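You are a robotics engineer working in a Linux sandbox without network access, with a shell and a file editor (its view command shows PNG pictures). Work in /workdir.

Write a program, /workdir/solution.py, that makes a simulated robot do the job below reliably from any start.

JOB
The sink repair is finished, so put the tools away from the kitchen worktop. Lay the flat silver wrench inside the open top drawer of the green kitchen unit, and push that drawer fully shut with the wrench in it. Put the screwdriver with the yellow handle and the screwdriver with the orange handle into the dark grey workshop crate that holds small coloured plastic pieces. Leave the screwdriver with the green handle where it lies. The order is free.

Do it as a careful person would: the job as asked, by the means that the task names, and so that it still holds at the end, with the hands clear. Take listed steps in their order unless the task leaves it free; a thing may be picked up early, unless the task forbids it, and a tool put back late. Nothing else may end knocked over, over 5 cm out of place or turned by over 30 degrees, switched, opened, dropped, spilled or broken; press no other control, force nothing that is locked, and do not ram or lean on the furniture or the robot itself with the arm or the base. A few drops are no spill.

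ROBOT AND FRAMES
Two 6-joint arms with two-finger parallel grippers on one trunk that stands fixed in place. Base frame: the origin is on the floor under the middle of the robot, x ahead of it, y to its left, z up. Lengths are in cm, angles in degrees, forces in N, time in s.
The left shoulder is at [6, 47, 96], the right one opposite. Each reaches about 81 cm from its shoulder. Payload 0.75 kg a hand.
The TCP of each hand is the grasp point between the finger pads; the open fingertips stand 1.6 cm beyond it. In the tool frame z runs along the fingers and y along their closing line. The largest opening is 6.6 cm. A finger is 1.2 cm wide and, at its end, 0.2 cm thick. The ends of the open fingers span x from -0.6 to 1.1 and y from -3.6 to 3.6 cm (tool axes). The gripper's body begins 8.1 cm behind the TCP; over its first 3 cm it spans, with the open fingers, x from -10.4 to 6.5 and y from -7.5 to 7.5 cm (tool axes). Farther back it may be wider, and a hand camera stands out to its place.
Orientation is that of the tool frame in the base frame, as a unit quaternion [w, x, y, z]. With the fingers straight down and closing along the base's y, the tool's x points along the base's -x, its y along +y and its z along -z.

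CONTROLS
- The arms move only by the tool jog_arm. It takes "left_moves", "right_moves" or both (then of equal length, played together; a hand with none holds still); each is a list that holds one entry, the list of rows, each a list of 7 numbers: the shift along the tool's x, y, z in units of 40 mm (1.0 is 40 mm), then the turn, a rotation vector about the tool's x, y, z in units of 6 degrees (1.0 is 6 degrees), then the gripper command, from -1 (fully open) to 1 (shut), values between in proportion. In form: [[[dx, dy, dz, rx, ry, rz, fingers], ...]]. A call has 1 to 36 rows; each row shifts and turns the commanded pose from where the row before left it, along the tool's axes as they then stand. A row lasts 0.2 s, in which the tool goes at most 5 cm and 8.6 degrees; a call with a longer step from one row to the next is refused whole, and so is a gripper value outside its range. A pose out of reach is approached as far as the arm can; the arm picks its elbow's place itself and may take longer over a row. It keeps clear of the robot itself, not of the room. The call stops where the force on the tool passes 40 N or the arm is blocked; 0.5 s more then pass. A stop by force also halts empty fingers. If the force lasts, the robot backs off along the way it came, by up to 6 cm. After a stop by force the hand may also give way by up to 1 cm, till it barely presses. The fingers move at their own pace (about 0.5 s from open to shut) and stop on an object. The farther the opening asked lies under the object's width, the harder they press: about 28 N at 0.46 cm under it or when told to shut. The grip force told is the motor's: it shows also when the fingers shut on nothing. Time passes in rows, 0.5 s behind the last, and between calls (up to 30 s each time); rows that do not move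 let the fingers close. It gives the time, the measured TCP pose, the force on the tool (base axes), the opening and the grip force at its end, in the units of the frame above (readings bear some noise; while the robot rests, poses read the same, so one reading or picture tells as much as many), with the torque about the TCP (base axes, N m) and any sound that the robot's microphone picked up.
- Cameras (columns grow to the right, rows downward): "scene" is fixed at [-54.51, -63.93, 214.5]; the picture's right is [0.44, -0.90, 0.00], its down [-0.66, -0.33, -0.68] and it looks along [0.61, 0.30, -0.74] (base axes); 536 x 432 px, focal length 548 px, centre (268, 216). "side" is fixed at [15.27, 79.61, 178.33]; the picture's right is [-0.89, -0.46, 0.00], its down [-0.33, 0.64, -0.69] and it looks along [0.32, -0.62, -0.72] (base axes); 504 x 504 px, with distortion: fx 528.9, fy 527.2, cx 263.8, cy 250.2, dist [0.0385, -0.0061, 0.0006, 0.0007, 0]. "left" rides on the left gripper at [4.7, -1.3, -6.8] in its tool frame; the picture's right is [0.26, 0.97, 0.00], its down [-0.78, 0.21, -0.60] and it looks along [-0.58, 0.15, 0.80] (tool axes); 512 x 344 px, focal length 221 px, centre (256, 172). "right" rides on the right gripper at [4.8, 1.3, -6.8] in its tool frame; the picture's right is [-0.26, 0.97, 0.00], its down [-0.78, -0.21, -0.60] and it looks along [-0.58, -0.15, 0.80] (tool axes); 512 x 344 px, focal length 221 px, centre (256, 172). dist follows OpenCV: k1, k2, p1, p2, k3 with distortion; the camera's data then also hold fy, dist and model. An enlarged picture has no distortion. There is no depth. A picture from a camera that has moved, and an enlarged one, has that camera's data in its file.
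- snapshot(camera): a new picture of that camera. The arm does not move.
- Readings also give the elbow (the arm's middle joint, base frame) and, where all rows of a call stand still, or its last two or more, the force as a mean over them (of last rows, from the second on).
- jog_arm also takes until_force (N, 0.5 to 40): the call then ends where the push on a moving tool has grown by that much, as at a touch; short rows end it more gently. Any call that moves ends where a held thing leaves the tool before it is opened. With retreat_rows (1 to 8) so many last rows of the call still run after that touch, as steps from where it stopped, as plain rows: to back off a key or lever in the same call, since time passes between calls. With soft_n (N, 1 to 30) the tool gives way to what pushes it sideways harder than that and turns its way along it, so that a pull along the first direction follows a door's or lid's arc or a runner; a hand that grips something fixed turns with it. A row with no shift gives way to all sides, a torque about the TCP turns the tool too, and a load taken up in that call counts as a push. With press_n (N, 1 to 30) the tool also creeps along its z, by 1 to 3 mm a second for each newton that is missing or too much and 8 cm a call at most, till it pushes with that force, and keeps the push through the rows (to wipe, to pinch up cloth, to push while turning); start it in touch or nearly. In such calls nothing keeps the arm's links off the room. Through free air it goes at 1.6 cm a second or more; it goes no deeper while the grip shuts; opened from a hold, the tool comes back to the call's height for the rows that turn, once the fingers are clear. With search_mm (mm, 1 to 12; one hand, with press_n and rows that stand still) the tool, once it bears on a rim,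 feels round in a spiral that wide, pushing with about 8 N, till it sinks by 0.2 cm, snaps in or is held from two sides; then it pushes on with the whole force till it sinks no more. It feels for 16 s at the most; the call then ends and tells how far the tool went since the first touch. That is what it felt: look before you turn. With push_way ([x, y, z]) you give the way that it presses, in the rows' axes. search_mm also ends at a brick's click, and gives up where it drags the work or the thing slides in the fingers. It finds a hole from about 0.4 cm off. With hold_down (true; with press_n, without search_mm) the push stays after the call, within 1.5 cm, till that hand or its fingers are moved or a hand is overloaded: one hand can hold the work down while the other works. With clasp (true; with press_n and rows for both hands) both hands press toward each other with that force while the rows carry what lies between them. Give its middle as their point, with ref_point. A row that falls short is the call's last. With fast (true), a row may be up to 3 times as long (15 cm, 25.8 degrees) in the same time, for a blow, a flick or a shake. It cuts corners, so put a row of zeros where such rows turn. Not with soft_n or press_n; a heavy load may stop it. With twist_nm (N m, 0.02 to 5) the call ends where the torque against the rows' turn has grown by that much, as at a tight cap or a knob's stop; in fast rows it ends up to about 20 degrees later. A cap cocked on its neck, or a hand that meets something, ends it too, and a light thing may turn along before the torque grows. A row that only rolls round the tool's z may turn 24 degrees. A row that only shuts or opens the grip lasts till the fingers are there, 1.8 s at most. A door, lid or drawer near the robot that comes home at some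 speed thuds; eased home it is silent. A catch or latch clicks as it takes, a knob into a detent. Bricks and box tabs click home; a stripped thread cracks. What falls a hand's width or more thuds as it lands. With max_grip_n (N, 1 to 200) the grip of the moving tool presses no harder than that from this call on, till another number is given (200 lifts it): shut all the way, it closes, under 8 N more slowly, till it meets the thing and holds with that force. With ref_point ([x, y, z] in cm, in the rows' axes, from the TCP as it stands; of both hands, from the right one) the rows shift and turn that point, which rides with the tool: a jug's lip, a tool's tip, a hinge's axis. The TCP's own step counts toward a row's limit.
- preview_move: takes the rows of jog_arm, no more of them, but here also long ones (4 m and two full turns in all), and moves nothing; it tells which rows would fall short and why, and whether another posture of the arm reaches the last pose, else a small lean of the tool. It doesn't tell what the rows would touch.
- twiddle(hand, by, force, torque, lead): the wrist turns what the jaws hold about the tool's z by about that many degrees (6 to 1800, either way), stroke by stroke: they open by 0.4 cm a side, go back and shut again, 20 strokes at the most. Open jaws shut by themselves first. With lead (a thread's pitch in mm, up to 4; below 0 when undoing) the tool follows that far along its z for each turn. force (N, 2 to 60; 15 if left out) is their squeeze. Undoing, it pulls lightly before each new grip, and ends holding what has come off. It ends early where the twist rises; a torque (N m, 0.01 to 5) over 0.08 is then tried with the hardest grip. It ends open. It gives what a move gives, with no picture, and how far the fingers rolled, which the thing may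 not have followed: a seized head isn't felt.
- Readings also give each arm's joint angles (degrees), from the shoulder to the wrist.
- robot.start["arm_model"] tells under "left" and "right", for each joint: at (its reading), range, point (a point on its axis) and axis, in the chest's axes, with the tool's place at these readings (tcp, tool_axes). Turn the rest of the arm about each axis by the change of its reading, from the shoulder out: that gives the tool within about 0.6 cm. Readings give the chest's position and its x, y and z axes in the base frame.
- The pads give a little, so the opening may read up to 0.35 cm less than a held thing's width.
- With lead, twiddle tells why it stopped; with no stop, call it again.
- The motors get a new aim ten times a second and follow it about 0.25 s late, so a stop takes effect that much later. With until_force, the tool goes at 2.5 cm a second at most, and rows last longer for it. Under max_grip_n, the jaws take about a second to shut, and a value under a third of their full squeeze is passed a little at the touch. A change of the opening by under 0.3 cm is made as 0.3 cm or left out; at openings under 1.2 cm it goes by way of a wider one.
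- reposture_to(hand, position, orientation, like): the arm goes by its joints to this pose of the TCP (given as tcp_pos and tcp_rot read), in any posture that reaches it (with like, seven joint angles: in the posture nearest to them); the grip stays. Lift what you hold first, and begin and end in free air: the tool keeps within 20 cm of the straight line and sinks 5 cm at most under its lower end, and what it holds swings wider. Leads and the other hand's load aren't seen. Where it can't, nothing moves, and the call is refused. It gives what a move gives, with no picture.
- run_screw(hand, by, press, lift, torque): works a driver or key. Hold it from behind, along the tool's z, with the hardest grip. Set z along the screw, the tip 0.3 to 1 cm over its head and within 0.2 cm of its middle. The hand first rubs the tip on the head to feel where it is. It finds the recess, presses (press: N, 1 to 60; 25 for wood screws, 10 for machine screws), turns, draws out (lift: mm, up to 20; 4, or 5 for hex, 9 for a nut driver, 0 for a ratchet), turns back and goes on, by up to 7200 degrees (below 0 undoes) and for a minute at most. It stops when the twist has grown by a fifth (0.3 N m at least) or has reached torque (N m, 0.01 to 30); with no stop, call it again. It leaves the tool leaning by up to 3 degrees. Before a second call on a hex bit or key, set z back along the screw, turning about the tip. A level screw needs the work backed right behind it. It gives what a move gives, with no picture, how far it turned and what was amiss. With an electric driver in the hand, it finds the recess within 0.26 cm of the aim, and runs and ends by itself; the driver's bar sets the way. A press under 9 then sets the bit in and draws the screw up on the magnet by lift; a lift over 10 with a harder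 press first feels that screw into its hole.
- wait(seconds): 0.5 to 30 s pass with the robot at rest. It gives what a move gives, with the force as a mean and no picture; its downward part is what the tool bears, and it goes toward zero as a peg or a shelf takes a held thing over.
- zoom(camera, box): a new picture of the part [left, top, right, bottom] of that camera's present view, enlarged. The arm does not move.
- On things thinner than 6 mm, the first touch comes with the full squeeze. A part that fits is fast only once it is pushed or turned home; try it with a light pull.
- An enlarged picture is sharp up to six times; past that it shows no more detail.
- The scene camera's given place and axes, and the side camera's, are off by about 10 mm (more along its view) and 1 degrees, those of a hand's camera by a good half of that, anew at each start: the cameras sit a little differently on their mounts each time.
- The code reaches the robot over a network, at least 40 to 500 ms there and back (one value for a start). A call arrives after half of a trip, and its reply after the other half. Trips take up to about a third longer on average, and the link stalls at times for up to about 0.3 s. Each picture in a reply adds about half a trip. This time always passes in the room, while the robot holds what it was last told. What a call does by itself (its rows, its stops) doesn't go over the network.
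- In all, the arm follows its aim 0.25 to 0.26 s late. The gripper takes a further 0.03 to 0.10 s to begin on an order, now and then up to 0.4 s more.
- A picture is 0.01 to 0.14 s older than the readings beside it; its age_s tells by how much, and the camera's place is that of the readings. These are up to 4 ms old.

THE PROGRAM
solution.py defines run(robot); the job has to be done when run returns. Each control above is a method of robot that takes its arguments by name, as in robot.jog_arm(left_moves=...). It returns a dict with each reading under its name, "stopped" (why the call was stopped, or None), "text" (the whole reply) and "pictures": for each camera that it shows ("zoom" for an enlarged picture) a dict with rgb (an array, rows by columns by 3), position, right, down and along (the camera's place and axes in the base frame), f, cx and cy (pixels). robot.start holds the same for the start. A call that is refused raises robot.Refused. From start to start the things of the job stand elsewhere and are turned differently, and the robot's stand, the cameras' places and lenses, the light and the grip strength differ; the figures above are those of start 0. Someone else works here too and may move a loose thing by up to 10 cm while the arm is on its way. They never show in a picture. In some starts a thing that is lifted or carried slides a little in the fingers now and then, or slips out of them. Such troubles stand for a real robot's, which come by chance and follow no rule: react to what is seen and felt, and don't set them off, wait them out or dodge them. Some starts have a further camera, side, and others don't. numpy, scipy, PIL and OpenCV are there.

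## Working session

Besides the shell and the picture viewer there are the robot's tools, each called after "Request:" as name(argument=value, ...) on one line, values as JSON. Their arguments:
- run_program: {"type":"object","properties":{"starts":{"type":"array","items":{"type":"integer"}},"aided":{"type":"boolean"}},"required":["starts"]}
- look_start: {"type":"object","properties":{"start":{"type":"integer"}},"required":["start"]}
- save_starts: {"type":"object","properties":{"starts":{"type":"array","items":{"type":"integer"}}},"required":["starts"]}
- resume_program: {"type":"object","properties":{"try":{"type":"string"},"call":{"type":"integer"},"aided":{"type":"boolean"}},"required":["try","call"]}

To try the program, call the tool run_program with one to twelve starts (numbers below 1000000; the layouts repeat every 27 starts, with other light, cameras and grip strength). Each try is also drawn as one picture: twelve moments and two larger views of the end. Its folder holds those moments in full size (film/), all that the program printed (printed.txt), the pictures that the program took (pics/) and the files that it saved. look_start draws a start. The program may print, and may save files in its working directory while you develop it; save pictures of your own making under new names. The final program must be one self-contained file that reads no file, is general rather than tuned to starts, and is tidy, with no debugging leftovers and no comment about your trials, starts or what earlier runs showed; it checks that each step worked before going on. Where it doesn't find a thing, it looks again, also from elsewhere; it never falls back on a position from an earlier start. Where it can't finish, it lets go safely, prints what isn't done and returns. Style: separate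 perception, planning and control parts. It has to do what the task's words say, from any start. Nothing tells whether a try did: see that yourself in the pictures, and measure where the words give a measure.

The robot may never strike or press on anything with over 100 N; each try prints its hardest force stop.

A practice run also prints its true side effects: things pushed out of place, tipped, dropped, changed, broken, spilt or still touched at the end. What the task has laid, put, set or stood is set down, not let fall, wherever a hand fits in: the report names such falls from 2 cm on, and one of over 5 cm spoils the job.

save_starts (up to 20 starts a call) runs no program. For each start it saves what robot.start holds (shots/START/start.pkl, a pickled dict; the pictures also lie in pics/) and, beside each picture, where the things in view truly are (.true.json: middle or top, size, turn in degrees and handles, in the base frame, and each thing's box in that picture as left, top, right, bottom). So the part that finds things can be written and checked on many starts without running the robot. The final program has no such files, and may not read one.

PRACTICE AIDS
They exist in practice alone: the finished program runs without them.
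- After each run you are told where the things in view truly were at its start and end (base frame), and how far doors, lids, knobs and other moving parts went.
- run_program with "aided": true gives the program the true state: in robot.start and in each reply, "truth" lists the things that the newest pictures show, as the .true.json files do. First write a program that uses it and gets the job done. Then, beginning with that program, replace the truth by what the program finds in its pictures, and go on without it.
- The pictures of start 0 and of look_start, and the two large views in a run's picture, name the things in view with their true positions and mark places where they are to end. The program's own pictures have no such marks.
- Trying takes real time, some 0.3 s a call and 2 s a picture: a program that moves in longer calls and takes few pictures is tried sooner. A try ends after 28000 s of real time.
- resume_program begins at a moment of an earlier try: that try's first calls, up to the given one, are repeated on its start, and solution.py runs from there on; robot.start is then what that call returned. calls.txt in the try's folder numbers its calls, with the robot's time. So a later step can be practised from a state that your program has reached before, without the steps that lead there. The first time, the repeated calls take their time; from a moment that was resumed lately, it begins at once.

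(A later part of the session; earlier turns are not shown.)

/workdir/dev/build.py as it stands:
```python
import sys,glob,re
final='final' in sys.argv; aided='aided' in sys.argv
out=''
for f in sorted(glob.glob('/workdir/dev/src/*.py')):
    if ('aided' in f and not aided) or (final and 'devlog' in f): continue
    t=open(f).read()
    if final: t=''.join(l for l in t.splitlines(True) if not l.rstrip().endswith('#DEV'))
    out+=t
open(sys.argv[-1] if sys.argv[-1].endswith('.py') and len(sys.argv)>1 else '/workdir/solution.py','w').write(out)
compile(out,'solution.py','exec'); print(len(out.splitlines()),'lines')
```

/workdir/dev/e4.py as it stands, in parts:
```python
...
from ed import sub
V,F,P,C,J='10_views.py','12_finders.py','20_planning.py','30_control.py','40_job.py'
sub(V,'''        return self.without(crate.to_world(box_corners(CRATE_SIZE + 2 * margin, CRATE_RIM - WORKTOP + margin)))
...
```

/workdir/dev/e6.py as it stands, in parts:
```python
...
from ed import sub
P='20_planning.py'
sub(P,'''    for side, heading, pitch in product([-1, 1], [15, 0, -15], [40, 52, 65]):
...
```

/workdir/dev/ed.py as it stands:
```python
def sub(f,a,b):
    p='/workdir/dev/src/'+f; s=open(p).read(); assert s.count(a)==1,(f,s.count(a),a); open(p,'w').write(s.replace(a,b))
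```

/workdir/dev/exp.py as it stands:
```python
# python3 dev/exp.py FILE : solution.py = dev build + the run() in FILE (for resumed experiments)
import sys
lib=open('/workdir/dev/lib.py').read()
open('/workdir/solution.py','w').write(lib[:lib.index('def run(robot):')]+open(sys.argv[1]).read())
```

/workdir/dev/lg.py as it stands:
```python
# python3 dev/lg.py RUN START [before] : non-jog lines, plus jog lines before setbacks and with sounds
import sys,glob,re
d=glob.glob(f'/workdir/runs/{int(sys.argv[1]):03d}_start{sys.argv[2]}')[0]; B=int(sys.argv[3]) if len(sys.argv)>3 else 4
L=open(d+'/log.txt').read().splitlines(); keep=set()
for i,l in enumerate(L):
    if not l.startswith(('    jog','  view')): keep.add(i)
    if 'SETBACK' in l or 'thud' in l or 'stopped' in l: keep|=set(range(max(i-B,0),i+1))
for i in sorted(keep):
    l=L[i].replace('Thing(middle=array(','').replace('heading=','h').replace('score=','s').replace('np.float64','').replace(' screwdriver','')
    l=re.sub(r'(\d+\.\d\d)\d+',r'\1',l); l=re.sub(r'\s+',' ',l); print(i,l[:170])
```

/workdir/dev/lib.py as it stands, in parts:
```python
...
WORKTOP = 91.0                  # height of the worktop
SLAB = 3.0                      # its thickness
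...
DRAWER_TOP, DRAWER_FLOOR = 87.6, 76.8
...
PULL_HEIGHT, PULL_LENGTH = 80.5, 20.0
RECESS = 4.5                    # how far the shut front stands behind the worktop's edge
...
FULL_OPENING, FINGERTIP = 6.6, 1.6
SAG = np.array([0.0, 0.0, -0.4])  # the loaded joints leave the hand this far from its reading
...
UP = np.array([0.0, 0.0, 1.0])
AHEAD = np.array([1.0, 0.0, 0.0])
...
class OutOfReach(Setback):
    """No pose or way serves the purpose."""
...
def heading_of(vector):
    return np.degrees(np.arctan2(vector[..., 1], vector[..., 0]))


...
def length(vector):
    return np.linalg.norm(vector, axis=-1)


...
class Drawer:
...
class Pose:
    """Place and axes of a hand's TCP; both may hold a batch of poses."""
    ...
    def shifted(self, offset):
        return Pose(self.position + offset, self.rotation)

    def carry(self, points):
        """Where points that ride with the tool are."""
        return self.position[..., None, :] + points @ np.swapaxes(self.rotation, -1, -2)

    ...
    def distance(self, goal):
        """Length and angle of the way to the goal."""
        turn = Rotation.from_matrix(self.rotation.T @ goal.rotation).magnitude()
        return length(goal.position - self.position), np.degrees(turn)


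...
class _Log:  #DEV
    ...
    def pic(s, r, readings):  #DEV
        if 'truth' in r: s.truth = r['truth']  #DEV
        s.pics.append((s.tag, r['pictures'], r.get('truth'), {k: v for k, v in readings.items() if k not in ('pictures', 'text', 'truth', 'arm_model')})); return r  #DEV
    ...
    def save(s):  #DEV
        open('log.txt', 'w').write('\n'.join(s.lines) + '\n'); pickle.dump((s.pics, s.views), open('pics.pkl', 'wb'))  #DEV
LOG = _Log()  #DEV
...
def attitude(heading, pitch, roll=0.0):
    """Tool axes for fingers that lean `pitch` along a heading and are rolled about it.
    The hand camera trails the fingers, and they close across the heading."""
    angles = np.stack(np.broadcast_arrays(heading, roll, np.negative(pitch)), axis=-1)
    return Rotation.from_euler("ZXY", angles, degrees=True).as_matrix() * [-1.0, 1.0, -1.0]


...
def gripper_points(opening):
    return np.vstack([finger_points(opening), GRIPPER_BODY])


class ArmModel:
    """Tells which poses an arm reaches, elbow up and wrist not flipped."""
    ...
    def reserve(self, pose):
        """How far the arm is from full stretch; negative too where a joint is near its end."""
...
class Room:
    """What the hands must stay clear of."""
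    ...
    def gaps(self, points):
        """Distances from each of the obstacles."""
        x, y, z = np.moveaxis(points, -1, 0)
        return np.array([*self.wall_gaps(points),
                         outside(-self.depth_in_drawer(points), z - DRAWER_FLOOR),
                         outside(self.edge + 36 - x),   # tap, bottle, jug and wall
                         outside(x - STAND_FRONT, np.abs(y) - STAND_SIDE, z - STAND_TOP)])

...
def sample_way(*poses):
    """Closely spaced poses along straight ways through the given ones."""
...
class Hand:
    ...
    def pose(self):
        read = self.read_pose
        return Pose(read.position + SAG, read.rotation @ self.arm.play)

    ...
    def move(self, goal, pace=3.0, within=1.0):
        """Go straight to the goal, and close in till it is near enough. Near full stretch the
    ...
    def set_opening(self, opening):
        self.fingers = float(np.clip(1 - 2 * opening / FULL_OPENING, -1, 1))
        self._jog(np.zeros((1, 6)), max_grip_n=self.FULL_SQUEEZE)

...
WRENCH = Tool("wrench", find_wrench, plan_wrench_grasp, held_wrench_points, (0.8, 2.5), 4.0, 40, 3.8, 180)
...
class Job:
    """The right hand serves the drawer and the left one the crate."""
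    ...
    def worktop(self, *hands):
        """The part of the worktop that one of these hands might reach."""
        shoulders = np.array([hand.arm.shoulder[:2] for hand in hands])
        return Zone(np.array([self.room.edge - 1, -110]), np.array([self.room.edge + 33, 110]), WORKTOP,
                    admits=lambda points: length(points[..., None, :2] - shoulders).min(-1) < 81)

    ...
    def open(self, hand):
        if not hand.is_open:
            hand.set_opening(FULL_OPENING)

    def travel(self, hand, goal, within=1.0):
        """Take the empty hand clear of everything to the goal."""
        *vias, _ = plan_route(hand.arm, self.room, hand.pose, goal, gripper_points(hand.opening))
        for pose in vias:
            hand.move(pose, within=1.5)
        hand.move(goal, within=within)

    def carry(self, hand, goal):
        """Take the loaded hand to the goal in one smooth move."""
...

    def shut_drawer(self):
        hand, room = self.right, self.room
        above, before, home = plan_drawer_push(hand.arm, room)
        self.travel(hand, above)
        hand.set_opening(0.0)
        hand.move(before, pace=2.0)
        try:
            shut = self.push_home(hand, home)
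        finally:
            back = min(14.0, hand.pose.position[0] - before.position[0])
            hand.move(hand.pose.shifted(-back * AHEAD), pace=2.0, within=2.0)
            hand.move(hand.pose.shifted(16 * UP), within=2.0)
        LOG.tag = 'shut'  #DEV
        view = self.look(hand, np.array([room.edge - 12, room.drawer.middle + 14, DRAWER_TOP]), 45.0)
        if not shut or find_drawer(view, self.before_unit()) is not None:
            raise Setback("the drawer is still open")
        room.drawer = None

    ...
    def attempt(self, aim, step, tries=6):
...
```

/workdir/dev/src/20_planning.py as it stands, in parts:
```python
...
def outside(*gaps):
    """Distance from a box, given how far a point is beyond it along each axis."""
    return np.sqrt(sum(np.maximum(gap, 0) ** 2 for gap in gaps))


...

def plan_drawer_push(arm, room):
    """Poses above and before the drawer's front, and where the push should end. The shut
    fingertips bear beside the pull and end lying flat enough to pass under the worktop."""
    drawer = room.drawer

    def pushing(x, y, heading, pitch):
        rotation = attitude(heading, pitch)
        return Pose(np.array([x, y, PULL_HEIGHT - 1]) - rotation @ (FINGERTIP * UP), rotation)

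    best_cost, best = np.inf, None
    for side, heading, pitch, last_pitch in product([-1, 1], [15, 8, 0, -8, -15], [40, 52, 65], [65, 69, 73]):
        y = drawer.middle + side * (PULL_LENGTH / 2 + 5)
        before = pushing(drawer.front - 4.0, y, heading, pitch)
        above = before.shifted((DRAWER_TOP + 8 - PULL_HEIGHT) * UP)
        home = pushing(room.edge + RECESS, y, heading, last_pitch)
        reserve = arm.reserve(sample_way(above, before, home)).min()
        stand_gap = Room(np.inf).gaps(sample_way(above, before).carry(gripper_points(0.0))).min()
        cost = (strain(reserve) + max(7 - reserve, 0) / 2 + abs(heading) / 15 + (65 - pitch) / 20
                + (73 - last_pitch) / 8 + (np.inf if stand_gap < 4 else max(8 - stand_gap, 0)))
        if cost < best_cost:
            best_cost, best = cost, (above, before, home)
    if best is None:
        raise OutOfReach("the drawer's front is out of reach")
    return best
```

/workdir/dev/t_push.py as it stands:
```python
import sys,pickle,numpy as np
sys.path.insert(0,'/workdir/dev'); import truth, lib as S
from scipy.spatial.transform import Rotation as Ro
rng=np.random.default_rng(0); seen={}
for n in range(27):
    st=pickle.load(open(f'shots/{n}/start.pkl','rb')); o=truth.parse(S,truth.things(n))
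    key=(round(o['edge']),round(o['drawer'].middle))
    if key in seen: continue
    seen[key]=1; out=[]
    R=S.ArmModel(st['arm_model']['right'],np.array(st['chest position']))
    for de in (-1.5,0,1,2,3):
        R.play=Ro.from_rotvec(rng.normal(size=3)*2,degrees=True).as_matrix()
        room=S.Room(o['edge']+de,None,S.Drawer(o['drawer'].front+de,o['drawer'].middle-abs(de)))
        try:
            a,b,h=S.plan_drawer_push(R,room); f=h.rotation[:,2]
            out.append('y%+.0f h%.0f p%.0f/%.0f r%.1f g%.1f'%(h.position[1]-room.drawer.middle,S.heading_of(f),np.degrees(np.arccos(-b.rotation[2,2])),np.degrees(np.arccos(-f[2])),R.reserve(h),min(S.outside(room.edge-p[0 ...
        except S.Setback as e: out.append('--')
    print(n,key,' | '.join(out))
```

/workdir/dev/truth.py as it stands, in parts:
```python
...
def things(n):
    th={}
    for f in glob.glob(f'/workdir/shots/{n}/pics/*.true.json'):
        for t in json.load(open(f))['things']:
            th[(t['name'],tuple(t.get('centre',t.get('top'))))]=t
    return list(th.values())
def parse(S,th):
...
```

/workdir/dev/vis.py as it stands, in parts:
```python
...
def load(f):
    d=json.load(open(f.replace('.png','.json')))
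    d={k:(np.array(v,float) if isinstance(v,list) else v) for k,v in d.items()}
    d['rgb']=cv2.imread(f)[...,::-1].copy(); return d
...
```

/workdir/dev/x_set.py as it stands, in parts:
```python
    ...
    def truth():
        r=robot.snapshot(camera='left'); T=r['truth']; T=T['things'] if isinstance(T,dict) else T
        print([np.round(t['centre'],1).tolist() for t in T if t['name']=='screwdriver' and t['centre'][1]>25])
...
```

```bash
cd /workdir && python3 dev/build.py dev/lib.py && python3 dev/lg.py 33 246 | head -60; python3 dev/t_push.py; python3 dev/lg.py 33 268 | tail -50
```

```text
1868 lines
0 ===== find the worktop
1 survey 60.00 0.39 [78.77, 39.95, 91. ]), h(-7.45), s(1.10))
8 ===== lay the wrench in the drawer
11 search open drawer [ 42. -60. 87.6] Drawer(front=(32.82), middle=(-73.69)) 1.02
12 drawer Drawer(front=(32.82), middle=(-73.69))
15 search wrench [ 72.56 -39.99 91.3 ] [ 73.22, -40.09, 91.3 ]), h(-49.41), s(0.85)) 0.85
16 grasp wrench [ 73.22, -40.09, 91.3 ]), h(-49.41), s(0.85)) pitch 42.00 skew 10.00 cost 7.92 [ 71.59 -38.62 92.63]
19 hover saw [ 72.38, -39.35, 91.3 ]), h(-50.15), s(0.75)) [-1.1 -0.16 0. ] 0.76
20 drawer placement 4.01 -90 [ 48.46 -69.7 0. ] 4.64
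29 touch [ 0.07 -0.09 -0.5 ]
32 grip 1.30
36 carry [ 66.1 -38.96 96.59] [ 66.1 -61.79 96.59] [ 66.1 -61.79 96.64] [ 48.46 -67.49 96.64]
46 laid [-0.1 -0.05 -0.33]
54  jog 65.20 r 2 [45.34, -68.09, 100.06] F [-15.4, 7.9, -4.2] w 6.58 g0 res 6.4 
55  view 8 check wrench right play [ 1.97 -2.06 -0.21] mount [ 4.4 1.76 -6.89]
56 check [ 48.36, -69.75, 76.8 ]), h(-89.94), s1.0) [ 49.12, -68.93, 77.1 ]), h(-88.43), s(0.86)) 0.87
57 ===== shut the drawer
58 SETBACK the drawer's front is out of reach
59 ===== shut the drawer
60 SETBACK the drawer's front is out of reach
61 ===== put the orange into the crate
69 search orange [68.6 14.1 91. ] [62.21, 15.79, 92.08]), h(0.69), s(0.82)) 0.82
70 twin None 0.43
71 twin None 0.45
72 scene error [0. 0. 0.] [[78.77, 39.97, 91. ]), h(-7.47), s(1.09)), [78.77, 39.92, 91. ]), h(-7.45), s(1.10))]
75 hand crate [79.34, 40.34, 91. ]), h(-7.94), s(0.81))
76 grasp orange [62.21, 15.79, 92.08]), h(0.69), s(0.82)) pitch 42.00 skew 0.00 cost 0.71 [61.25 15.78 92.59]
81 hover saw [61.32, 16.25, 92.08]), h(0.55), s(0.89)) [-0.88 0.47 0. ] 0.90
82 crate placement 35.26 [ 71.61 38.16 108.99] [74.59 37.76 93.57] 1.42 2.10 fall 3.26 raised 6 roll 16 crowding 10.35
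91 touch [ 0.08 0.12 -0.49]
94 grip 2.14
102 carry [ 64.06 16.12 108.99] [ 71.61 38.16 108.99]
110 laid [ 0.56 -0.05 1.67]
120 check [75.98, 37.45, 94.9 ]), h(-35.86), s1.0) [76.78, 37.42, 93.78]), h(-49.11), s(0.64)) 0.64
121 ===== put the yellow into the crate
125 search yellow [61.17 -5.46 92.08] [61.53, -4.69, 92.08]), h(1.89), s(0.79)) 0.80
129 search yellow [61.53 -4.69 92.08] [61.46, -5.67, 92.08]), h(2.21), s(0.75)) 0.75
130 grasp yellow [61.46, -5.67, 92.08]), h(2.21), s(0.75)) pitch 42.00 skew 4.00 cost 3.00 [60.8 -5.8 92.72]
133 hover saw [61.47, -5.91, 92.08]), h(2.38), s(0.93)) [-0.01 -0.24 0. ] 0.94
134 relay [62.42 -0.37 93.04] 0.00 roll 35.00
143 touch [ 0.1 -0.14 -0.43]
146 grip 2.14
153 laid [ 0.35 0.29 -0.26]
154  jog 177.20 r 1 [62.73, 0.12, 93.01] F [-11.5, -9.3, -2.7] w 3.10 g0 res 1.9 
155  jog 178.20 r 2 [62.72, 0.1, 93.02] F [-10.8, -9.7, -1.5] w 3.12 g0 res 1.9 
156  jog 179.50 r 4 [62.36, -0.26, 93.03] F [2.1, 2.0, -4.2] w 3.10 g0 res 1.8 
157  jog 180.90 r 4 [62.56, -0.16, 94.75] F [-4.7, -5.4, -9.2] w 3.14 g0 res 1.4 
158  jog 181.90 r 2 [62.48, -0.14, 96.08] F [-20.4, -17.7, -2.4] w 3.14 g0 res 1.6 ['stopped in row 2 (right hand): the force on the tool passed its limit at 40 N (the readin
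162 search yellow [63.4 0.48 92.12] [63.44, 1.79, 92.08]), h(0.52), s(0.86)) 0.20
163 twin [62.74, 1.14, 92.08]), h(-0.63), s(0.76)) 0.76
164 scene error [-0.7 -0.65 0. ] [[79.35, 40.65, 91. ]), h(-7.65), s(1.09)), [79.35, 40.66, 91. ]), h(-7.51), s(1.10))]
167 hand crate [79.86, 40.27, 91. ]), h(-8.97), s(0.83))
168 grasp yellow [63.44, 1.79, 92.08]), h(0.52), s(0.86)) pitch 42.00 skew -8.00 cost 7.89 [60.69 2.02 92.82]
173 hover saw [63.11, 1.86, 92.08]), h(0.76), s(0.90)) [-0.33 0.08 0. ] 0.90
174 crate placement 33.23 [ 72.66 48.43 109.27] [75.65 48.5 94.37] 1.71 2.21 fall 2.71 raised 12 roll 32 crowding 10.89
177  jog 209.70 l 3 [60.78, 1.98, 93.67] F [13.8, -13.2, 6.2] w 5.57 g0 res 1.3 
178  jog 210.60 l 1 [60.65, 2.26, 93.32] F [-5.0, 5.0, -3.1] w 5.57 g0 res 1.3 
179  jog 211.50 l 2 [60.73, 2.29, 93.36] F [19.1, -17.1, 1.1] w 5.57 g0 res 1.4 
180  jog 212.50 l 2 [60.57, 2.21, 93.3] F [-0.1, -0.2, -7.8] w 5.57 g0 res 1.4 
181  jog 213.60 l 2 [60.61, 2.11, 94.11] F [-22.8, 23.5, -5.3] w 5.57 g0 res 1.4 ['stopped in row 2 (left hand): the force on the tool passed its limit at 40 N (the readings 
0 (55, -73) y-15 h-8 p65/73 r7.6 g2.7 | y-15 h-8 p65/73 r8.2 g2.7 | y-15 h-15 p65/73 r6.6 g2.2 | y-15 h-15 p65/73 r6.9 g2.2 | y-15 h-15 p65/69 r6.1 g1.3
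1 (55, -78) y-15 h-15 p65/69 r6.1 g1.3 | y-15 h-15 p65/65 r5.9 g0.4 | y-15 h-15 p65/65 r2.7 g0.4 | -- | --
2 (60, -73) y-15 h-15 p65/69 r6.7 g1.3 | y-15 h-15 p65/69 r5.5 g1.3 | y-15 h-15 p65/69 r3.7 g1.3 | -- | --
4 (50, -88) y+15 h15 p52/73 r16.4 g2.2 | y+15 h15 p65/73 r15.4 g2.2 | y+15 h15 p65/73 r16.5 g2.2 | y+15 h15 p65/73 r15.1 g2.2 | y+15 h8 p65/73 r14.7 g2.7
7 (50, -73) y-15 h0 p65/73 r9.9 g3.1 | y-15 h0 p65/73 r9.4 g3.1 | y-15 h-8 p65/73 r8.3 g2.7 | y-15 h0 p65/73 r6.9 g3.1 | y-15 h-15 p65/73 r8.6 g2.2
12 (55, -68) y-15 h0 p65/73 r11.6 g3.1 | y-15 h0 p65/73 r8.9 g3.1 | y-15 h0 p65/73 r9.3 g3.1 | y-15 h0 p65/73 r6.9 g3.1 | y-15 h-8 p65/73 r6.8 g2.7
23 (55, -63) y-15 h0 p65/73 r13.7 g3.1 | y-15 h0 p65/73 r14.7 g3.1 | y-15 h0 p65/73 r12.9 g3.1 | y-15 h0 p65/73 r11.8 g3.1 | y-15 h0 p65/73 r10.3 g3.1
116  jog 168.00 l 18 [64.25, 40.09, 111.18] F [-1.2, 1.0, 0.8] w 0.00 g14 res 7.6 ['heard: thud, thud', 'stopped in row 12 (left hand): the held thing left the tool; the comm
117 SETBACK it slipped out of the fingers
118 ===== put the orange into the crate
123 search orange [65.24 39.99 91. ] None 0.36
126 search orange [76.94 54.93 91. ] None 0.47
135 search orange [63.7 14.1 91. ] [62.37, 37.29, 92.08]), h(4.38), s(0.68)) 0.47
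136 twin None 0.43
137 twin None 0.43
138 scene error [-0.76 0.6 0. ] [[76.94, 54.96, 91. ]), h(4.94), s(1.05)), [76.95, 54.97, 91. ]), h(4.92), s(1.06))]
139  jog 203.20 l 6 [52.63, 52.91, 114.85] F [-4.7, -1.9, -8.3] w 6.58 g0 res 5.3 
140  view 24 crate left play [-1.27 -0.36 -0.03] mount [ 3.91 -1.14 -6.52]
141 hand crate [76.85, 54.57, 91. ]), h(0.93), s(0.74))
142 SETBACK the orange is out of reach
143 ===== put the orange into the crate
147 search orange [65.24 39.99 91. ] None 0.35
150 search orange [76.95 54.97 91. ] None 0.47
158 search orange [63.8 14.1 91. ] [62.31, 37.23, 92.08]), h(4.22), s(0.66)) 0.44
159 twin None 0.43
160 twin None 0.43
161 scene error [-0.76 0.6 0. ] [[76.95, 54.96, 91. ]), h(5.03), s(1.06)), [76.95, 54.91, 91. ]), h(4.98), s(1.06))]
162  jog 235.20 l 6 [52.54, 52.65, 114.9] F [-4.2, -1.4, -8.8] w 6.58 g0 res 5.5 
163  view 32 crate left play [-1.32 -0.29 0.1 ] mount [ 3.86 -1.16 -6.54]
164 hand crate [76.84, 54.54, 91. ]), h(3.90), s(0.75))
165 SETBACK the orange is out of reach
166 ===== put the orange into the crate
170 search orange [65.24 39.99 91. ] None 0.38
173 search orange [76.95 54.91 91. ] None 0.48
181 search orange [63.9 14.1 91. ] [62.36, 37.34, 92.08]), h(4.15), s(0.66)) 0.42
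182 twin None 0.43
183 twin None 0.43
184 scene error [-0.76 0.6 0. ] [[77.07, 54.92, 91. ]), h(5.04), s(1.06)), [77.02, 54.9 , 91. ]), h(4.93), s(1.07))]
185  jog 267.90 l 6 [52.71, 52.66, 114.6] F [-2.6, -1.1, -7.8] w 6.58 g0 res 5.5 
186  view 40 crate left play [-1.23 -0.18 -0.21] mount [ 3.88 -1.16 -6.53]
187 hand crate [76.71, 54.53, 91. ]), h(3.18), s(0.73))
188 SETBACK the orange is out of reach
189 ===== put the yellow into the crate
194 search yellow [56.75 4.7 92.08] [56.35, 4.73, 92.08]), h(2.22), s(0.76)) 0.76
195 twin [56.75, 4.67, 92.08]), h(1.47), s(0.70)) 0.71
196 scene error [-0.36 0.54 0. ] [[76.59, 55.04, 91. ]), h(4.92), s(1.07)), [76.59, 55.04, 91. ]), h(4.92), s(1.07))]
199 hand crate [76.4 , 54.68, 91. ]), h(0.92), s(0.71))
200 grasp yellow [56.35, 4.73, 92.08]), h(2.22), s(0.76)) pitch 42.00 skew 0.00 cost 1.56 [55.73 4.74 92.66]
203 hover saw [56.43, 5.11, 92.08]), h(2.22), s(0.93)) [0.1 0.37 0. ] 0.94
204 crate placement 22.99 [ 70.28 52.76 109.89] [70.28 52.76 93.68] 3.39 3.67 fall 2.38 raised 6 roll 0 crowding 7.06
213 touch [-0.03 -0.02 -0.32]
216 grip 2.13
223 carry [ 63.62 42.6 113.89] [ 70.28 52.76 109.89]
234 laid [0.44 0.12 1.19]
244 check [71.26, 52.65, 94.24]), h(-25.15), s1.0) [71.42, 52.15, 93.78]), h(-23.67), s(0.65)) 0.66
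245 ===== take the left hand clear
247 ===== take the right hand clear
```

```bash
cd /workdir && cat > dev/t_push3.py <<'E'
import sys,pickle,numpy as np
sys.path.insert(0,'/workdir/dev'); import truth, lib as S
from lib import *
np.set_printoptions(precision=1,suppress=True,linewidth=160)
for n in (1,2):
    st=pickle.load(open(f'shots/{n}/start.pkl','rb')); o=truth.parse(S,truth.things(n))
    arm=S.ArmModel(st['arm_model']['right'],np.array(st['chest position']))
    if n==1: print(arm.limits, arm.upper, arm.fore, arm.hand)
    room=S.Room(o['edge']+2,None,S.Drawer(o['drawer'].front+2,o['drawer'].middle-2)); drawer=room.drawer
    print(n,room)
    def pushing(x, y, heading, pitch):
        rotation = attitude(heading, pitch)
        return Pose(np.array([x, y, PULL_HEIGHT - 1]) - rotation @ (FINGERTIP * UP), rotation)
    for side, heading, pitch in product([-15, 15,22], [15,0, -15,-30], [20,30,40, 65]):
        y = drawer.middle + side
        before = pushing(drawer.front - 4.0, y, heading, pitch)
        above = before.shifted((DRAWER_TOP + 8 - PULL_HEIGHT) * UP)
        home = pushing(room.edge + RECESS, y, heading, 69)
        w=home.position-SAG-arm.hand*home.rotation[:,2]
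        print(side,heading,pitch,np.array([arm.reserve(p) for p in (above,before,home)]),'stretch %.1f'%(arm.upper+arm.fore-length(w-arm.shoulder)),arm.reserve(sample_way(above, before, home)).min().round(1),Room(np.inf).gaps(sample_way(above, before).carry(gripper_points(0.0))).min().round(1))
E
python3 dev/t_push3.py | head -52
```

```text
[[-175.  175.]
 [-104.   70.]
 [   0.    0.]
 [   2.  178.]
 [-175.  175.]
 [-105.  126.]
 [-175.  175.]] 30.582733690760872 29.99900831694274 19.970505752233716
1 Room(edge=57.0, crate=None, drawer=Drawer(front=29.3, middle=-79.8), clutter=None)
-15 15 20 [  5.9   9.2 -20.2] stretch -4.1 -20.2 27.7
-15 15 30 [  6.3   9.2 -20.2] stretch -4.1 -20.2 27.9
-15 15 40 [  6.6   8.9 -20.2] stretch -4.1 -20.2 28.1
-15 15 65 [  7.1   7.3 -20.2] stretch -4.1 -20.4 28.6
-15 0 20 [  7.7  11.1 -13.2] stretch 0.5 -13.2 26.6
-15 0 30 [  8.9  12.  -13.2] stretch 0.5 -13.2 26.4
-15 0 40 [ 10.   12.5 -13.2] stretch 0.5 -13.2 26.3
-15 0 65 [ 12.1  12.3 -13.2] stretch 0.5 -13.2 26.3
-15 -15 20 [ 9.3 12.9 -0.1] stretch 4.2 -0.1 25.7
-15 -15 30 [11.4 14.6 -0.1] stretch 4.2 -0.1 25.0
-15 -15 40 [13.3 16.  -0.1] stretch 4.2 -0.1 24.2
-15 -15 65 [17.1 17.3 -0.1] stretch 4.2 -0.1 23.3
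-15 -30 20 [10.7 14.4  4.5] stretch 6.3 4.5 25.5
-15 -30 30 [13.6 16.9  4.5] stretch 6.3 4.5 24.0
-15 -30 40 [16.3 18.7  4.5] stretch 6.3 4.5 22.7
-15 -30 65 [21.6 21.4  4.5] stretch 6.3 4.5 19.7
15 15 20 [30.4 17.7 17. ] stretch 17.0 17.0 3.7
15 15 30 [32.  22.5 17. ] stretch 17.0 17.0 2.7
15 15 40 [33.5 22.2 17. ] stretch 17.0 17.0 1.4
15 15 65 [30.  -3.7 17. ] stretch 17.0 -3.7 0.0
15 0 20 [31.8 11.2  9.6] stretch 20.1 8.9 1.7
15 0 30 [34.1 14.9  9.6] stretch 20.1 9.6 1.5
15 0 40 [29.9 18.5  9.6] stretch 20.1 8.0 1.4
15 0 65 [20.4 -3.9  9.6] stretch 20.1 -8.9 0.0
15 -15 20 [32.8  4.3 -6.1] stretch 21.5 -6.1 0.9
15 -15 30 [31.2  6.5 -6.1] stretch 21.5 -6.1 0.0
15 -15 40 [25.1 12.  -6.1] stretch 21.5 -6.1 0.0
15 -15 65 [11.7  8.3 -6.1] stretch 21.5 -8.6 0.0
15 -30 20 [33.4 -2.   3.8] stretch 20.9 -10.2 0.9
15 -30 30 [28.6 -2.2  3.8] stretch 20.9 -8.5 0.0
15 -30 40 [20.6  1.5  3.8] stretch 20.9 -8.8 0.0
15 -30 65 [4.9 3.5 3.8] stretch 20.9 -9.0 0.0
22 15 20 [33.8 11.6 15.2] stretch 20.3 10.7 0.9
22 15 30 [29.5 14.2 15.2] stretch 20.3 13.9 0.0
22 15 40 [25.3 12.5 15.2] stretch 20.3 8.3 0.0
22 15 65 [17.   0.8 15.2] stretch 20.3 -8.6 0.0
22 0 20 [31.7  4.8  1.1] stretch 22.7 1.1 0.9
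22 0 30 [26.2  9.2  1.1] stretch 22.7 1.1 0.0
22 0 40 [20.7  5.8  1.1] stretch 22.7 -1.0 0.0
22 0 65 [8.5 7.3 1.1] stretch 22.7 -8.6 0.0
22 -15 20 [30.4 -2.1 -5.3] stretch 23.2 -8.6 0.9
22 -15 30 [24.   0.4 -5.3] stretch 23.2 -8.7 0.0
22 -15 40 [17.6 -0.6 -5.3] stretch 23.2 -8.8 0.0
22 -15 65 [ 1.7 -0.1 -5.3] stretch 23.2 -9.0 0.0
```

```bash
cd /workdir && cat > /tmp/e1.py <<'E'
import sys; sys.path.insert(0,'/workdir/dev')
from ed import sub
P='20_planning.py'; J='40_job.py'
src=open('/workdir/dev/src/'+P).read()
i=src.index('def plan_drawer_push')
open('/workdir/dev/src/'+P,'w').write(src[:i]+'''def plan_drawer_push(arm, room, front):
    """Poses above and before the drawer's front, at the end of a push that takes it in to `front`,
    and clear of it again; or None. The shut fingertips bear beside the pull and end lying flat
    enough to pass under the worktop."""
    drawer = room.drawer

    def pushing(x, y, heading, pitch):
        rotation = attitude(heading, pitch)
        return Pose(np.array([x, y, PULL_HEIGHT - 1]) - rotation @ (FINGERTIP * UP), rotation)

    best_cost, best = np.inf, None
    for side, heading, pitch, last_pitch in product([-1, 1], [15, 8, 0, -8, -15], [40, 52, 65], [69, 73]):
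        y = drawer.middle + side * (PULL_LENGTH / 2 + 5)
        before, end = pushing(drawer.front - 4.0, y, heading, pitch), pushing(front, y, heading, last_pitch)
        poses = [before.shifted((DRAWER_TOP + 8 - PULL_HEIGHT) * UP), before, end, end.shifted(-12 * AHEAD)]
        way = sample_way(*poses)
        reserve = arm.reserve(way).min()
        stand_gap = Room(np.inf).gaps(way.carry(gripper_points(0.0))).min()
        cost = (max(8 - reserve, 0) / 2 + max(8 - stand_gap, 0)
                + abs(heading) / 15 + (65 - pitch) / 20 + (73 - last_pitch) / 8)
        if min(reserve, stand_gap) > 4 and cost < best_cost:
            best_cost, best = cost, poses
    return best
''')
E
cat dev/ed.py; python3 /tmp/e1.py; python3 dev/build.py dev/lib.py
cat > dev/t_push.py <<'E'
import sys,pickle,numpy as np
sys.path.insert(0,'/workdir/dev'); import truth, lib as S
from scipy.spatial.transform import Rotation as Ro
rng=np.random.default_rng(0); seen={}
def d(R,room,p):
    if p is None: return '--'
    a,b,h,c=p; f=h.rotation[:,2]
    return 'y%+.0f h%.0f p%.0f/%.0f r%.0f'%(h.position[1]-room.drawer.middle,S.heading_of(f),np.degrees(np.arccos(-b.rotation[2,2])),np.degrees(np.arccos(-f[2])),R.reserve(S.sample_way(*p)).min())
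for n in range(27):
    st=pickle.load(open(f'shots/{n}/start.pkl','rb')); o=truth.parse(S,truth.things(n))
    key=(round(o['edge']),round(o['drawer'].middle))
    if key in seen: continue
    seen[key]=1; out=[]
    R=S.ArmModel(st['arm_model']['right'],np.array(st['chest position']))
    for de,dy in ((-2,2),(0,0),(1,-1),(2,-2),(3,-3),(3,3)):
        R.play=Ro.from_rotvec(rng.normal(size=3)*2,degrees=True).as_matrix()
        room=S.Room(o['edge']+de,None,S.Drawer(o['drawer'].front+de,o['drawer'].middle+dy))
        shut=room.edge+S.RECESS; p=S.plan_drawer_push(R,room,shut); s=d(R,room,p)
        if p is None:
            half=(room.drawer.front+shut)/2
            s='['+d(R,room,S.plan_drawer_push(R,room,half)); room.drawer.front=half; s+=' , '+d(R,room,S.plan_drawer_push(R,room,shut))+']'
        out.append(s)
    print(n,key,' | '.join(out))
E
python3 dev/t_push.py
```

```text
def sub(f,a,b):
    p='/workdir/dev/src/'+f; s=open(p).read(); assert s.count(a)==1,(f,s.count(a),a); open(p,'w').write(s.replace(a,b))
1867 lines
0 (55, -73) y-15 h0 p65/73 r9 | y-15 h-8 p65/73 r8 | y-15 h-15 p65/69 r8 | y-15 h-15 p65/69 r8 | y-15 h-15 p65/69 r6 | y-15 h-8 p65/73 r9
1 (55, -78) y-15 h-15 p65/73 r8 | y-15 h-15 p65/69 r5 | [y-15 h0 p65/73 r7 , y+15 h15 p52/73 r8] | [y-15 h0 p65/73 r8 , y+15 h15 p52/69 r9] | [y-15 h-8 p65/73 r9 , y+15 h15 p52/73 r8] | y-15 h-15 p65/69 r6
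2 (60, -73) y-15 h-8 p65/73 r8 | y-15 h-15 p65/69 r6 | [y-15 h0 p65/73 r10 , y+15 h15 p52/69 r8] | [y-15 h0 p65/73 r9 , --] | [y-15 h-8 p65/73 r9 , y+15 h15 p52/73 r10] | y-15 h-15 p65/69 r6
4 (50, -88) y+15 h15 p52/69 r7 | y+15 h15 p65/73 r12 | y+15 h15 p65/73 r7 | y+15 h8 p65/73 r8 | y+15 h8 p65/73 r11 | y+15 h15 p52/69 r7
7 (50, -73) y-15 h0 p65/73 r12 | y-15 h0 p65/73 r11 | y-15 h-8 p65/73 r9 | y-15 h-8 p65/73 r9 | y-15 h-15 p65/73 r9 | y-15 h0 p65/73 r10
12 (55, -68) y-15 h0 p65/73 r13 | y-15 h0 p65/73 r11 | y-15 h0 p65/73 r9 | y-15 h0 p65/73 r7 | y-15 h-8 p65/73 r8 | y-15 h0 p65/73 r11
23 (55, -63) y-15 h8 p65/73 r7 | y-15 h0 p65/73 r10 | y-15 h0 p65/73 r12 | y-15 h0 p65/73 r10 | y-15 h0 p65/73 r8 | y-15 h8 p65/73 r9
```

```bash
cd /workdir && cat > /tmp/e1.py <<'E'
import sys; sys.path.insert(0,'/workdir/dev')
from ed import sub
P='20_planning.py'; J='40_job.py'
sub(P,'''    for side, heading, pitch, last_pitch in product([-1, 1], [15, 8, 0, -8, -15], [40, 52, 65], [69, 73]):
''','''    for side, heading, pitch, last_pitch in product([-1, 1], range(-21, 22, 7), [40, 52, 65], [69, 73]):
''')
sub(P,'''        cost = (max(8 - reserve, 0) / 2 + max(8 - stand_gap, 0)
                + abs(heading) / 15 + (65 - pitch) / 20 + (73 - last_pitch) / 8)
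        if min(reserve, stand_gap) > 4 and cost < best_cost:
''','''        x, _, z = end.carry(gripper_points(0.0)).T
        slab_gap = outside(room.edge - x, WORKTOP - SLAB - z).min()
        cost = (max(8 - reserve, 0) / 2 + max(8 - stand_gap, 0) + max(3 - slab_gap, 0)
                + abs(heading) / 30 + (65 - pitch) / 20)
        if min(reserve, stand_gap) > 4 and slab_gap > 1.2 and cost < best_cost:
''')
s=open('/workdir/dev/src/'+J).read()
a=s.index('    def shut_drawer(self):'); b=s.index("        LOG.tag = 'shut'")
s=s[:a]+'''    def push_drawer(self, poses, push):
        """Bring the shut fingertips before the drawer, let `push` take them to the end, and back off."""
        if poses is None:
            raise OutOfReach("the drawer's front is out of reach")
        hand = self.right
        above, before, end, clear = poses
        LOG('push', before.position, end.position, heading_of(end.rotation[:, 2]))  #DEV
        self.travel(hand, above)
        hand.set_opening(0.0)
        hand.move(before, pace=2.0)
        try:
            return push(end)
        finally:
            back = min(end.distance(clear)[0], hand.pose.position[0] - before.position[0])
            hand.move(hand.pose.shifted(-back * AHEAD), pace=2.0, within=2.0)
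            hand.move(hand.pose.shifted(16 * UP), within=2.0)

    def shut_drawer(self):
        """Where the arm cannot follow the drawer all the way, it starts afresh half way in."""
        hand, room = self.right, self.room
        plan = partial(plan_drawer_push, hand.arm, room)
        home = room.edge + RECESS
        poses = plan(home)
        if poses is None:
            halfway = (room.drawer.front + home) / 2
            self.push_drawer(plan(halfway), partial(hand.move, pace=0.7, within=1.5))
            room.drawer.front = halfway
            poses = plan(home)
        shut = self.push_drawer(poses, self.push_home)
'''+s[b:]
open('/workdir/dev/src/'+J,'w').write(s)
E
python3 /tmp/e1.py; python3 dev/build.py dev/lib.py; python3 dev/t_push.py
cat > /tmp/t.py <<'E'
import sys,pickle,numpy as np
sys.path.insert(0,'/workdir/dev'); import truth, lib as S
from scipy.spatial.transform import Rotation as Ro
rng=np.random.default_rng(1)
for n in (0,1,2,4,7,12,23):
    st=pickle.load(open(f'/workdir/shots/{n}/start.pkl','rb')); o=truth.parse(S,truth.things(n))
    R=S.ArmModel(st['arm_model']['right'],np.array(st['chest position'])); c=[0,0,0]
    for k in range(25):
        de,dy=rng.normal(size=2)*1.8
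        R.play=Ro.from_rotvec(rng.normal(size=3)*2.2,degrees=True).as_matrix()
        room=S.Room(o['edge']+de,None,S.Drawer(o['drawer'].front+de,o['drawer'].middle+dy))
        shut=room.edge+S.RECESS; p=S.plan_drawer_push(R,room,shut)
        if p is None:
            half=(room.drawer.front+shut)/2
            a=S.plan_drawer_push(R,room,half); room.drawer.front=half; b=S.plan_drawer_push(R,room,shut)
            c[1 if a and b else 2]+=1
        else: c[0]+=1
    print(n,c)
E
cd /workdir && time python3 /tmp/t.py
```

```text
1886 lines
0 (55, -73) y-15 h0 p65/73 r9 | y-15 h-7 p65/73 r8 | y-14 h-21 p65/73 r8 | y-15 h-14 p65/73 r7 | y-14 h-21 p65/73 r6 | y-15 h-7 p65/73 r9
1 (55, -78) y-15 h-14 p65/73 r8 | y-14 h-21 p65/73 r6 | [y-15 h0 p65/69 r9 , y+15 h14 p52/73 r8] | [y-15 h0 p65/69 r9 , y+14 h21 p65/73 r8] | [y-15 h-7 p65/69 r10 , y+14 h21 p65/73 r10] | y-14 h-21 p65/73 r6
2 (60, -73) y-15 h-7 p65/73 r7 | y-14 h-21 p65/73 r6 | [y-15 h0 p65/69 r11 , y+14 h21 p52/73 r10] | [y-15 h0 p65/69 r11 , y+14 h21 p52/73 r5] | [y-15 h-7 p65/69 r10 , y+15 h14 p52/73 r9] | y-15 h-14 p65/73 r4
4 (50, -88) y+14 h21 p52/73 r9 | y+14 h21 p65/73 r13 | y+14 h21 p65/73 r8 | y+15 h7 p65/73 r8 | y+15 h7 p65/73 r10 | y+14 h21 p52/73 r8
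7 (50, -73) y-15 h0 p65/73 r12 | y-15 h0 p65/73 r11 | y-15 h-7 p65/73 r8 | y-15 h-7 p65/73 r9 | y-15 h-14 p65/73 r9 | y-15 h0 p65/73 r10
12 (55, -68) y-15 h0 p65/73 r13 | y-15 h0 p65/73 r11 | y-15 h0 p65/73 r9 | y-15 h0 p65/73 r7 | y-15 h-7 p65/73 r8 | y-15 h0 p65/73 r11
23 (55, -63) y-15 h7 p52/73 r11 | y-15 h0 p65/73 r10 | y-15 h0 p65/73 r12 | y-15 h0 p65/73 r10 | y-15 h0 p65/73 r8 | y-15 h7 p65/73 r8
0 [24, 0, 1]
1 [19, 4, 2]
2 [21, 4, 0]
4 [25, 0, 0]
7 [25, 0, 0]
12 [25, 0, 0]
23 [25, 0, 0]
real	0m15.878s
user	0m15.978s
sys	0m0.048s
```

```bash
cd /workdir && cat > /tmp/t.py <<'E'
import sys,pickle,numpy as np
sys.path.insert(0,'/workdir/dev'); import truth, lib as S
from lib import *
np.set_printoptions(precision=1,suppress=True,linewidth=200)
from scipy.spatial.transform import Rotation as Ro
rng=np.random.default_rng(1)
for n in (0,1):
    st=pickle.load(open(f'/workdir/shots/{n}/start.pkl','rb')); o=truth.parse(S,truth.things(n))
    R=S.ArmModel(st['arm_model']['right'],np.array(st['chest position'])); c=[0,0,0]
    for k in range(25):
        de,dy=rng.normal(size=2)*1.8
        pl=rng.normal(size=3)*2.2;R.play=Ro.from_rotvec(pl,degrees=True).as_matrix()
        room=S.Room(o['edge']+de,None,S.Drawer(o['drawer'].front+de,o['drawer'].middle+dy))
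        shut=room.edge+S.RECESS; p=S.plan_drawer_push(R,room,shut)
        if p is None:
            half=(room.drawer.front+shut)/2
            a=S.plan_drawer_push(R,room,half); room.drawer.front=half; b=S.plan_drawer_push(R,room,shut)
            if not(a and b):
                print(n,de,dy,pl,bool(a),bool(b))
                def pushing(x, y, heading, pitch):
                    rotation = attitude(heading, pitch)
                    return Pose(np.array([x, y, PULL_HEIGHT - 1]) - rotation @ (FINGERTIP * UP), rotation)
                for h,pi in product([21,14],[40,52]):
                    y=room.drawer.middle+15
                    be,en=pushing(half-4,y,h,pi),pushing(shut,y,h,73)
                    way=sample_way(be.shifted(15*UP),be,en,en.shifted(-12*AHEAD))
                    x,_,z=en.carry(gripper_points(0.0)).T
                    print('  ',h,pi,R.reserve(way).round().astype(int),Room(np.inf).gaps(way.carry(gripper_points(0.0))).min().round(1),outside(room.edge-x,88-z).min().round(1))
E
python3 /tmp/t.py
```

```text
0 3.812109759091887 -2.0016373728461065 [-0.8  4.5  1.4] True False
   21 40 [28 29 28 26 25 24 23 23 22 22 25 23 21 19 18 17 16 16 16 15 15 14 12 10  8  6  5  3] 10.6 1.7
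   21 52 [31 31 32 32 31 25 20 15 11 11 11 11 11 11 12 13 13 14 15 15 15 14 12 10  8  6  5  3] 9.6 1.7
   14 40 [25 23 21 20 19 18 18 18 19 19 21 18 16 14 12 11 11 10 10 10 10  9  7  5  3  2  0 -2] 9.1 2.3
   14 52 [29 28 28 29 28 22 16 11  6  6  6  6  6  6  7  7  8  9  9 10 10  9  7  5  3  2  0 -2] 8.9 2.3
1 1.4933321208720771 -1.0345306840578583 [-2.6  1.4  2.9] True False
   21 40 [27 28 29 29 27 25 24 23 22 22 24 25 23 21 19 18 18 17 17 17 17 15 13 11  9  7  5  4] 11.3 1.7
   21 52 [29 30 31 31 31 28 23 18 13 13 13 13 13 13 13 14 14 15 16 17 17 15 13 11  9  7  5  4] 9.6 1.7
   14 40 [28 27 25 23 21 20 19 18 18 18 20 21 18 16 14 13 12 11 11 11 11  9  7  6  4  2  1 -1] 8.8 2.3
   14 52 [31 31 30 30 30 25 19 14  9  9  8  8  8  8  8  8  9  9 10 11 11  9  7  6  4  2  1 -1] 8.5 2.3
1 0.8874506690989968 0.2900867649219366 [-2.1  6.3  1.9] True False
   21 40 [29 30 31 31 29 28 27 27 22 22 20 18 16 15 14 13 13 13 13 13 13 11  9  8  6  4  2  0] 9.9 1.7
   21 52 [31 32 32 31 26 21 16 11  7  7  7  7  8  8  9  9 10 11 12 13 13 11  9  8  6  4  2  0] 8.8 1.7
   14 40 [30 28 26 25 24 23 23 23 19 19 16 13 11 10  9  8  7  7  7  8  8  6  4  3  1 -1 -2 -4] 7.5 2.3
   14 52 [33 34 34 29 24 18 12  7  3  3  3  3  3  3  4  4  5  6  7  8  8  6  4  3  1 -1 -2 -4] 7.5 2.3
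```

```bash
cd /workdir && cat > /tmp/e1.py <<'E'
import sys; sys.path.insert(0,'/workdir/dev')
from ed import sub
P='20_planning.py'; J='40_job.py'
sub(P,'''    """Poses above and before the drawer's front, at the end of a push that takes it in to `front`,
    and clear of it again; or None. The shut fingertips bear beside the pull and end lying flat
    enough to pass under the worktop."""''','''    """Poses above the drawer's front, before it, and at the end of a push that takes it in to
    `front`; or None. The shut fingertips bear beside the pull and end lying flat enough to pass
    under the worktop."""''')
sub(P,'''before, end, end.shifted(-12 * AHEAD)]''','''before, end]''')
sub(J,'''above, before, end, clear = poses''','''above, before, end = poses''')
sub(J,'''            back = min(end.distance(clear)[0], hand.pose.position[0] - before.position[0])
            hand.move(hand.pose.shifted(-back * AHEAD), pace=2.0, within=2.0)
            hand.move(hand.pose.shifted(16 * UP), within=2.0)
''','''            hand.move(before, within=2.0)
            hand.move(above, within=2.0)
''')
E
python3 /tmp/e1.py; python3 dev/build.py dev/lib.py; python3 dev/build.py
cat > /tmp/t.py <<'E'
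import sys,pickle,numpy as np
sys.path.insert(0,'/workdir/dev'); import truth, lib as S
from scipy.spatial.transform import Rotation as Ro
rng=np.random.default_rng(1)
for n in (0,1,2,4,7,12,23):
    st=pickle.load(open(f'/workdir/shots/{n}/start.pkl','rb')); o=truth.parse(S,truth.things(n))
    R=S.ArmModel(st['arm_model']['right'],np.array(st['chest position'])); c=[0,0,0]
    for k in range(50):
        de,dy=rng.normal(size=2)*1.8
        R.play=Ro.from_rotvec(rng.normal(size=3)*2.2,degrees=True).as_matrix()
        room=S.Room(o['edge']+de,None,S.Drawer(o['drawer'].front+de,o['drawer'].middle+dy))
        shut=room.edge+S.RECESS; p=S.plan_drawer_push(R,room,shut)
        if p is None:
            half=(room.drawer.front+shut)/2
            a=S.plan_drawer_push(R,room,half); room.drawer.front=half; b=S.plan_drawer_push(R,room,shut)
            c[1 if a and b else 2]+=1
        else: c[0]+=1
    print(n,c)
E
python3 /tmp/t.py
python3 - <<'E'
import sys; sys.path.insert(0,'/workdir/dev'); import truth, lib as S
for n in range(27):
    o=truth.parse(S,truth.things(n)); print(n,round(o['edge']),round(o['drawer'].middle),end=' | ')
E
```

```text
1885 lines
1885 lines
0 [49, 1, 0]
1 [43, 7, 0]
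2 [39, 11, 0]
4 [50, 0, 0]
7 [50, 0, 0]
12 [50, 0, 0]
23 [50, 0, 0]
0 55 -73 | 1 55 -78 | 2 60 -73 | 3 60 -73 | 4 50 -88 | 5 55 -73 | 6 55 -73 | 7 50 -73 | 8 50 -73 | 9 55 -73 | 10 55 -73 | 11 55 -73 | 12 55 -68 | 13 55 -73 | 14 55 -73 | 15 50 -73 | 16 55 -73 | 17 55 -73 | 18 55 -73 | 19 55 -68 | 20 60 -73 | 21 55 -73 | 22 55 -73 | 23 55 -63 | 24 55 -63 | 25 55 -63 | 26 55 -73 | 
```

```bash
cd /workdir && cat > dev/x_two.py <<'E'
def run(robot):
    LOG.truth = None; LOG.pic(robot.start, robot.start)
    try: _run(robot)
    finally: LOG.save()
_plan = plan_drawer_push
_calls = []
def plan_drawer_push(arm, room, front):
    _calls.append(1)
    return None if len(_calls) == 1 else _plan(arm, room, front)
def _run(robot):
    job = Job(robot)
    job.attempt("find the worktop", job.survey)
    job.attempt("wrench", partial(job.stow, WRENCH))
    job.attempt("shut the drawer", job.shut_drawer, tries=3)
    for hand in (job.left, job.right):
        job.attempt(f"take the {hand.side} hand clear", partial(job.park, hand))
E
python3 dev/exp.py dev/x_two.py
```

```text
(no output)
```

Request:
run_program(starts=[246,28], aided=true)

```text
start 246: the program crashed; ended at 87 s after 53 calls; force stops 0; side effects: none; picture: runs/035_start246/film.png
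truly, at the start (base frame, cm): ten millimeter wrench middle [73.0, -39.7, 91.3], turned 40.0 degrees; top kitchen unit drawer inside top [59.8, -72.9, 76.8], turned -90.0 degrees; top kitchen unit drawer middle [53.2, -72.9, 78.7], slid to 32.0 (shut 0.0, open 47.5); screwdriver middle [57.0, -5.3, 92.1], turned 82.0 degrees; scrap crate middle [79.2, 40.3, 97.2], turned -8.0 degrees; screwdriver middle [57.0, 15.7, 92.1], turned 82.0 degrees; failed print middle [65.9, 48.6, 92.7], turned 75.0 degrees; failed print middle [65.6, 53.4, 92.7], turned -12.0 degrees; failed print middle [65.9, 41.9, 92.8], turned 152.0 degrees; failed print middle [63.9, 32.9, 92.9], turned 72.0 degrees
truly, at the end (base frame, cm): ten millimeter wrench middle [63.7, -69.9, 77.0], turned 1.0 degrees; top kitchen unit drawer inside top [74.8, -72.9, 76.8], turned -90.0 degrees; top kitchen unit drawer middle [68.2, -72.9, 78.7], slid to 16.96 (shut 0.0, open 47.5); screwdriver middle [57.0, -5.3, 92.1], turned 82.0 degrees; scrap crate middle [79.2, 40.3, 97.2], turned -8.0 degrees; screwdriver middle [57.0, 15.7, 92.1], turned 82.0 degrees; dinner plate middle [76.5, -62.0, 91.9], turned 90.0 degrees; slice of bread middle [72.6, -85.0, 91.7]
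truly, parts that move: top kitchen unit drawer slides from 0 (shut) to 475 (open) mm: 320 at the start, 169.6 to 320.1 on the way, 169.6 at the end; toaster cancel button slides from 0 (shut) to 2 (open) mm: -0 at the start, -0 to -0 on the way, -0 at the end; toaster browning dial turns from 0 (shut) to 250 (open) degrees: 100 at the start, 100 to 100 on the way, 100 at the end; second kitchen unit drawer slides from 0 (shut) to 475 (open) mm: 0 at the start, 0 to 0 on the way, 0 at the end
Traceback (most recent call last):
  File "solution.py", line 1866, in run
    try: _run(robot)
         ~~~~^^^^^^^
  File "solution.py", line 1877, in _run
    job.attempt("shut the drawer", job.shut_drawer, tries=3)
    ~~~~~~~~~~~^^^^^^^^^^^^^^^^^^^^^^^^^^^^^^^^^^^^^^^^^^^^^
  File "solution.py", line 1850, in attempt
    step()
    ~~~~^^
  File "solution.py", line 1770, in shut_drawer
    shut = self.push_drawer(poses, self.push_home)
  File "solution.py", line 1754, in push_drawer
    return push(end)
TypeError: Job.push_home() missing 1 required positional argument: 'home'

start 28: the program crashed; ended at 94 s after 59 calls; force stops 0; side effects: none; picture: runs/035_start28/film.png
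truly, at the start (base frame, cm): ten millimeter wrench middle [62.3, -42.7, 91.3], turned -20.0 degrees; top kitchen unit drawer inside top [54.8, -77.8, 76.8], turned -90.0 degrees; top kitchen unit drawer middle [48.2, -77.8, 78.7], slid to 32.0 (shut 0.0, open 47.5); screwdriver middle [52.0, -10.3, 92.1], turned 82.0 degrees; scrap crate middle [73.4, 39.9, 97.0], turned 12.0 degrees; screwdriver middle [52.0, 10.7, 92.1], turned 82.0 degrees; failed print middle [58.1, 43.5, 92.6], turned 94.0 degrees; failed print middle [60.8, 49.1, 92.6], turned 174.0 degrees; failed print middle [60.3, 37.1, 92.6], turned 172.0 degrees; failed print middle [62.7, 41.8, 92.6], turned 15.0 degrees; failed print middle [61.3, 28.0, 92.6], turned 91.0 degrees
truly, at the end (base frame, cm): ten millimeter wrench middle [58.8, -69.6, 77.0], turned 1.0 degrees; top kitchen unit drawer inside top [70.5, -77.8, 76.8], turned -90.0 degrees; top kitchen unit drawer middle [63.8, -77.8, 78.7], slid to 16.36 (shut 0.0, open 47.5); screwdriver middle [52.0, -10.3, 92.1], turned 82.0 degrees; scrap crate middle [73.4, 39.9, 97.0], turned 12.0 degrees; screwdriver middle [52.0, 10.7, 92.1], turned 82.0 degrees; dinner plate middle [71.5, -67.0, 91.9], turned 90.0 degrees; slice of bread middle [67.6, -89.9, 91.7]
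truly, parts that move: top kitchen unit drawer slides from 0 (shut) to 475 (open) mm: 320 at the start, 163.6 to 320 on the way, 163.6 at the end; toaster browning dial turns from 0 (shut) to 250 (open) degrees: 100 at the start, 100 to 100 on the way, 100 at the end; second kitchen unit drawer slides from 0 (shut) to 475 (open) mm: 0 at the start, 0 to 0 on the way, 0 at the end
Traceback (most recent call last):
  File "solution.py", line 1866, in run
    try: _run(robot)
         ~~~~^^^^^^^
  File "solution.py", line 1877, in _run
    job.attempt("shut the drawer", job.shut_drawer, tries=3)
    ~~~~~~~~~~~^^^^^^^^^^^^^^^^^^^^^^^^^^^^^^^^^^^^^^^^^^^^^
  File "solution.py", line 1850, in attempt
    step()
    ~~~~^^
  File "solution.py", line 1770, in shut_drawer
    shut = self.push_drawer(poses, self.push_home)
  File "solution.py", line 1754, in push_drawer
    return push(end)
TypeError: Job.push_home() missing 1 required positional argument: 'home'
```

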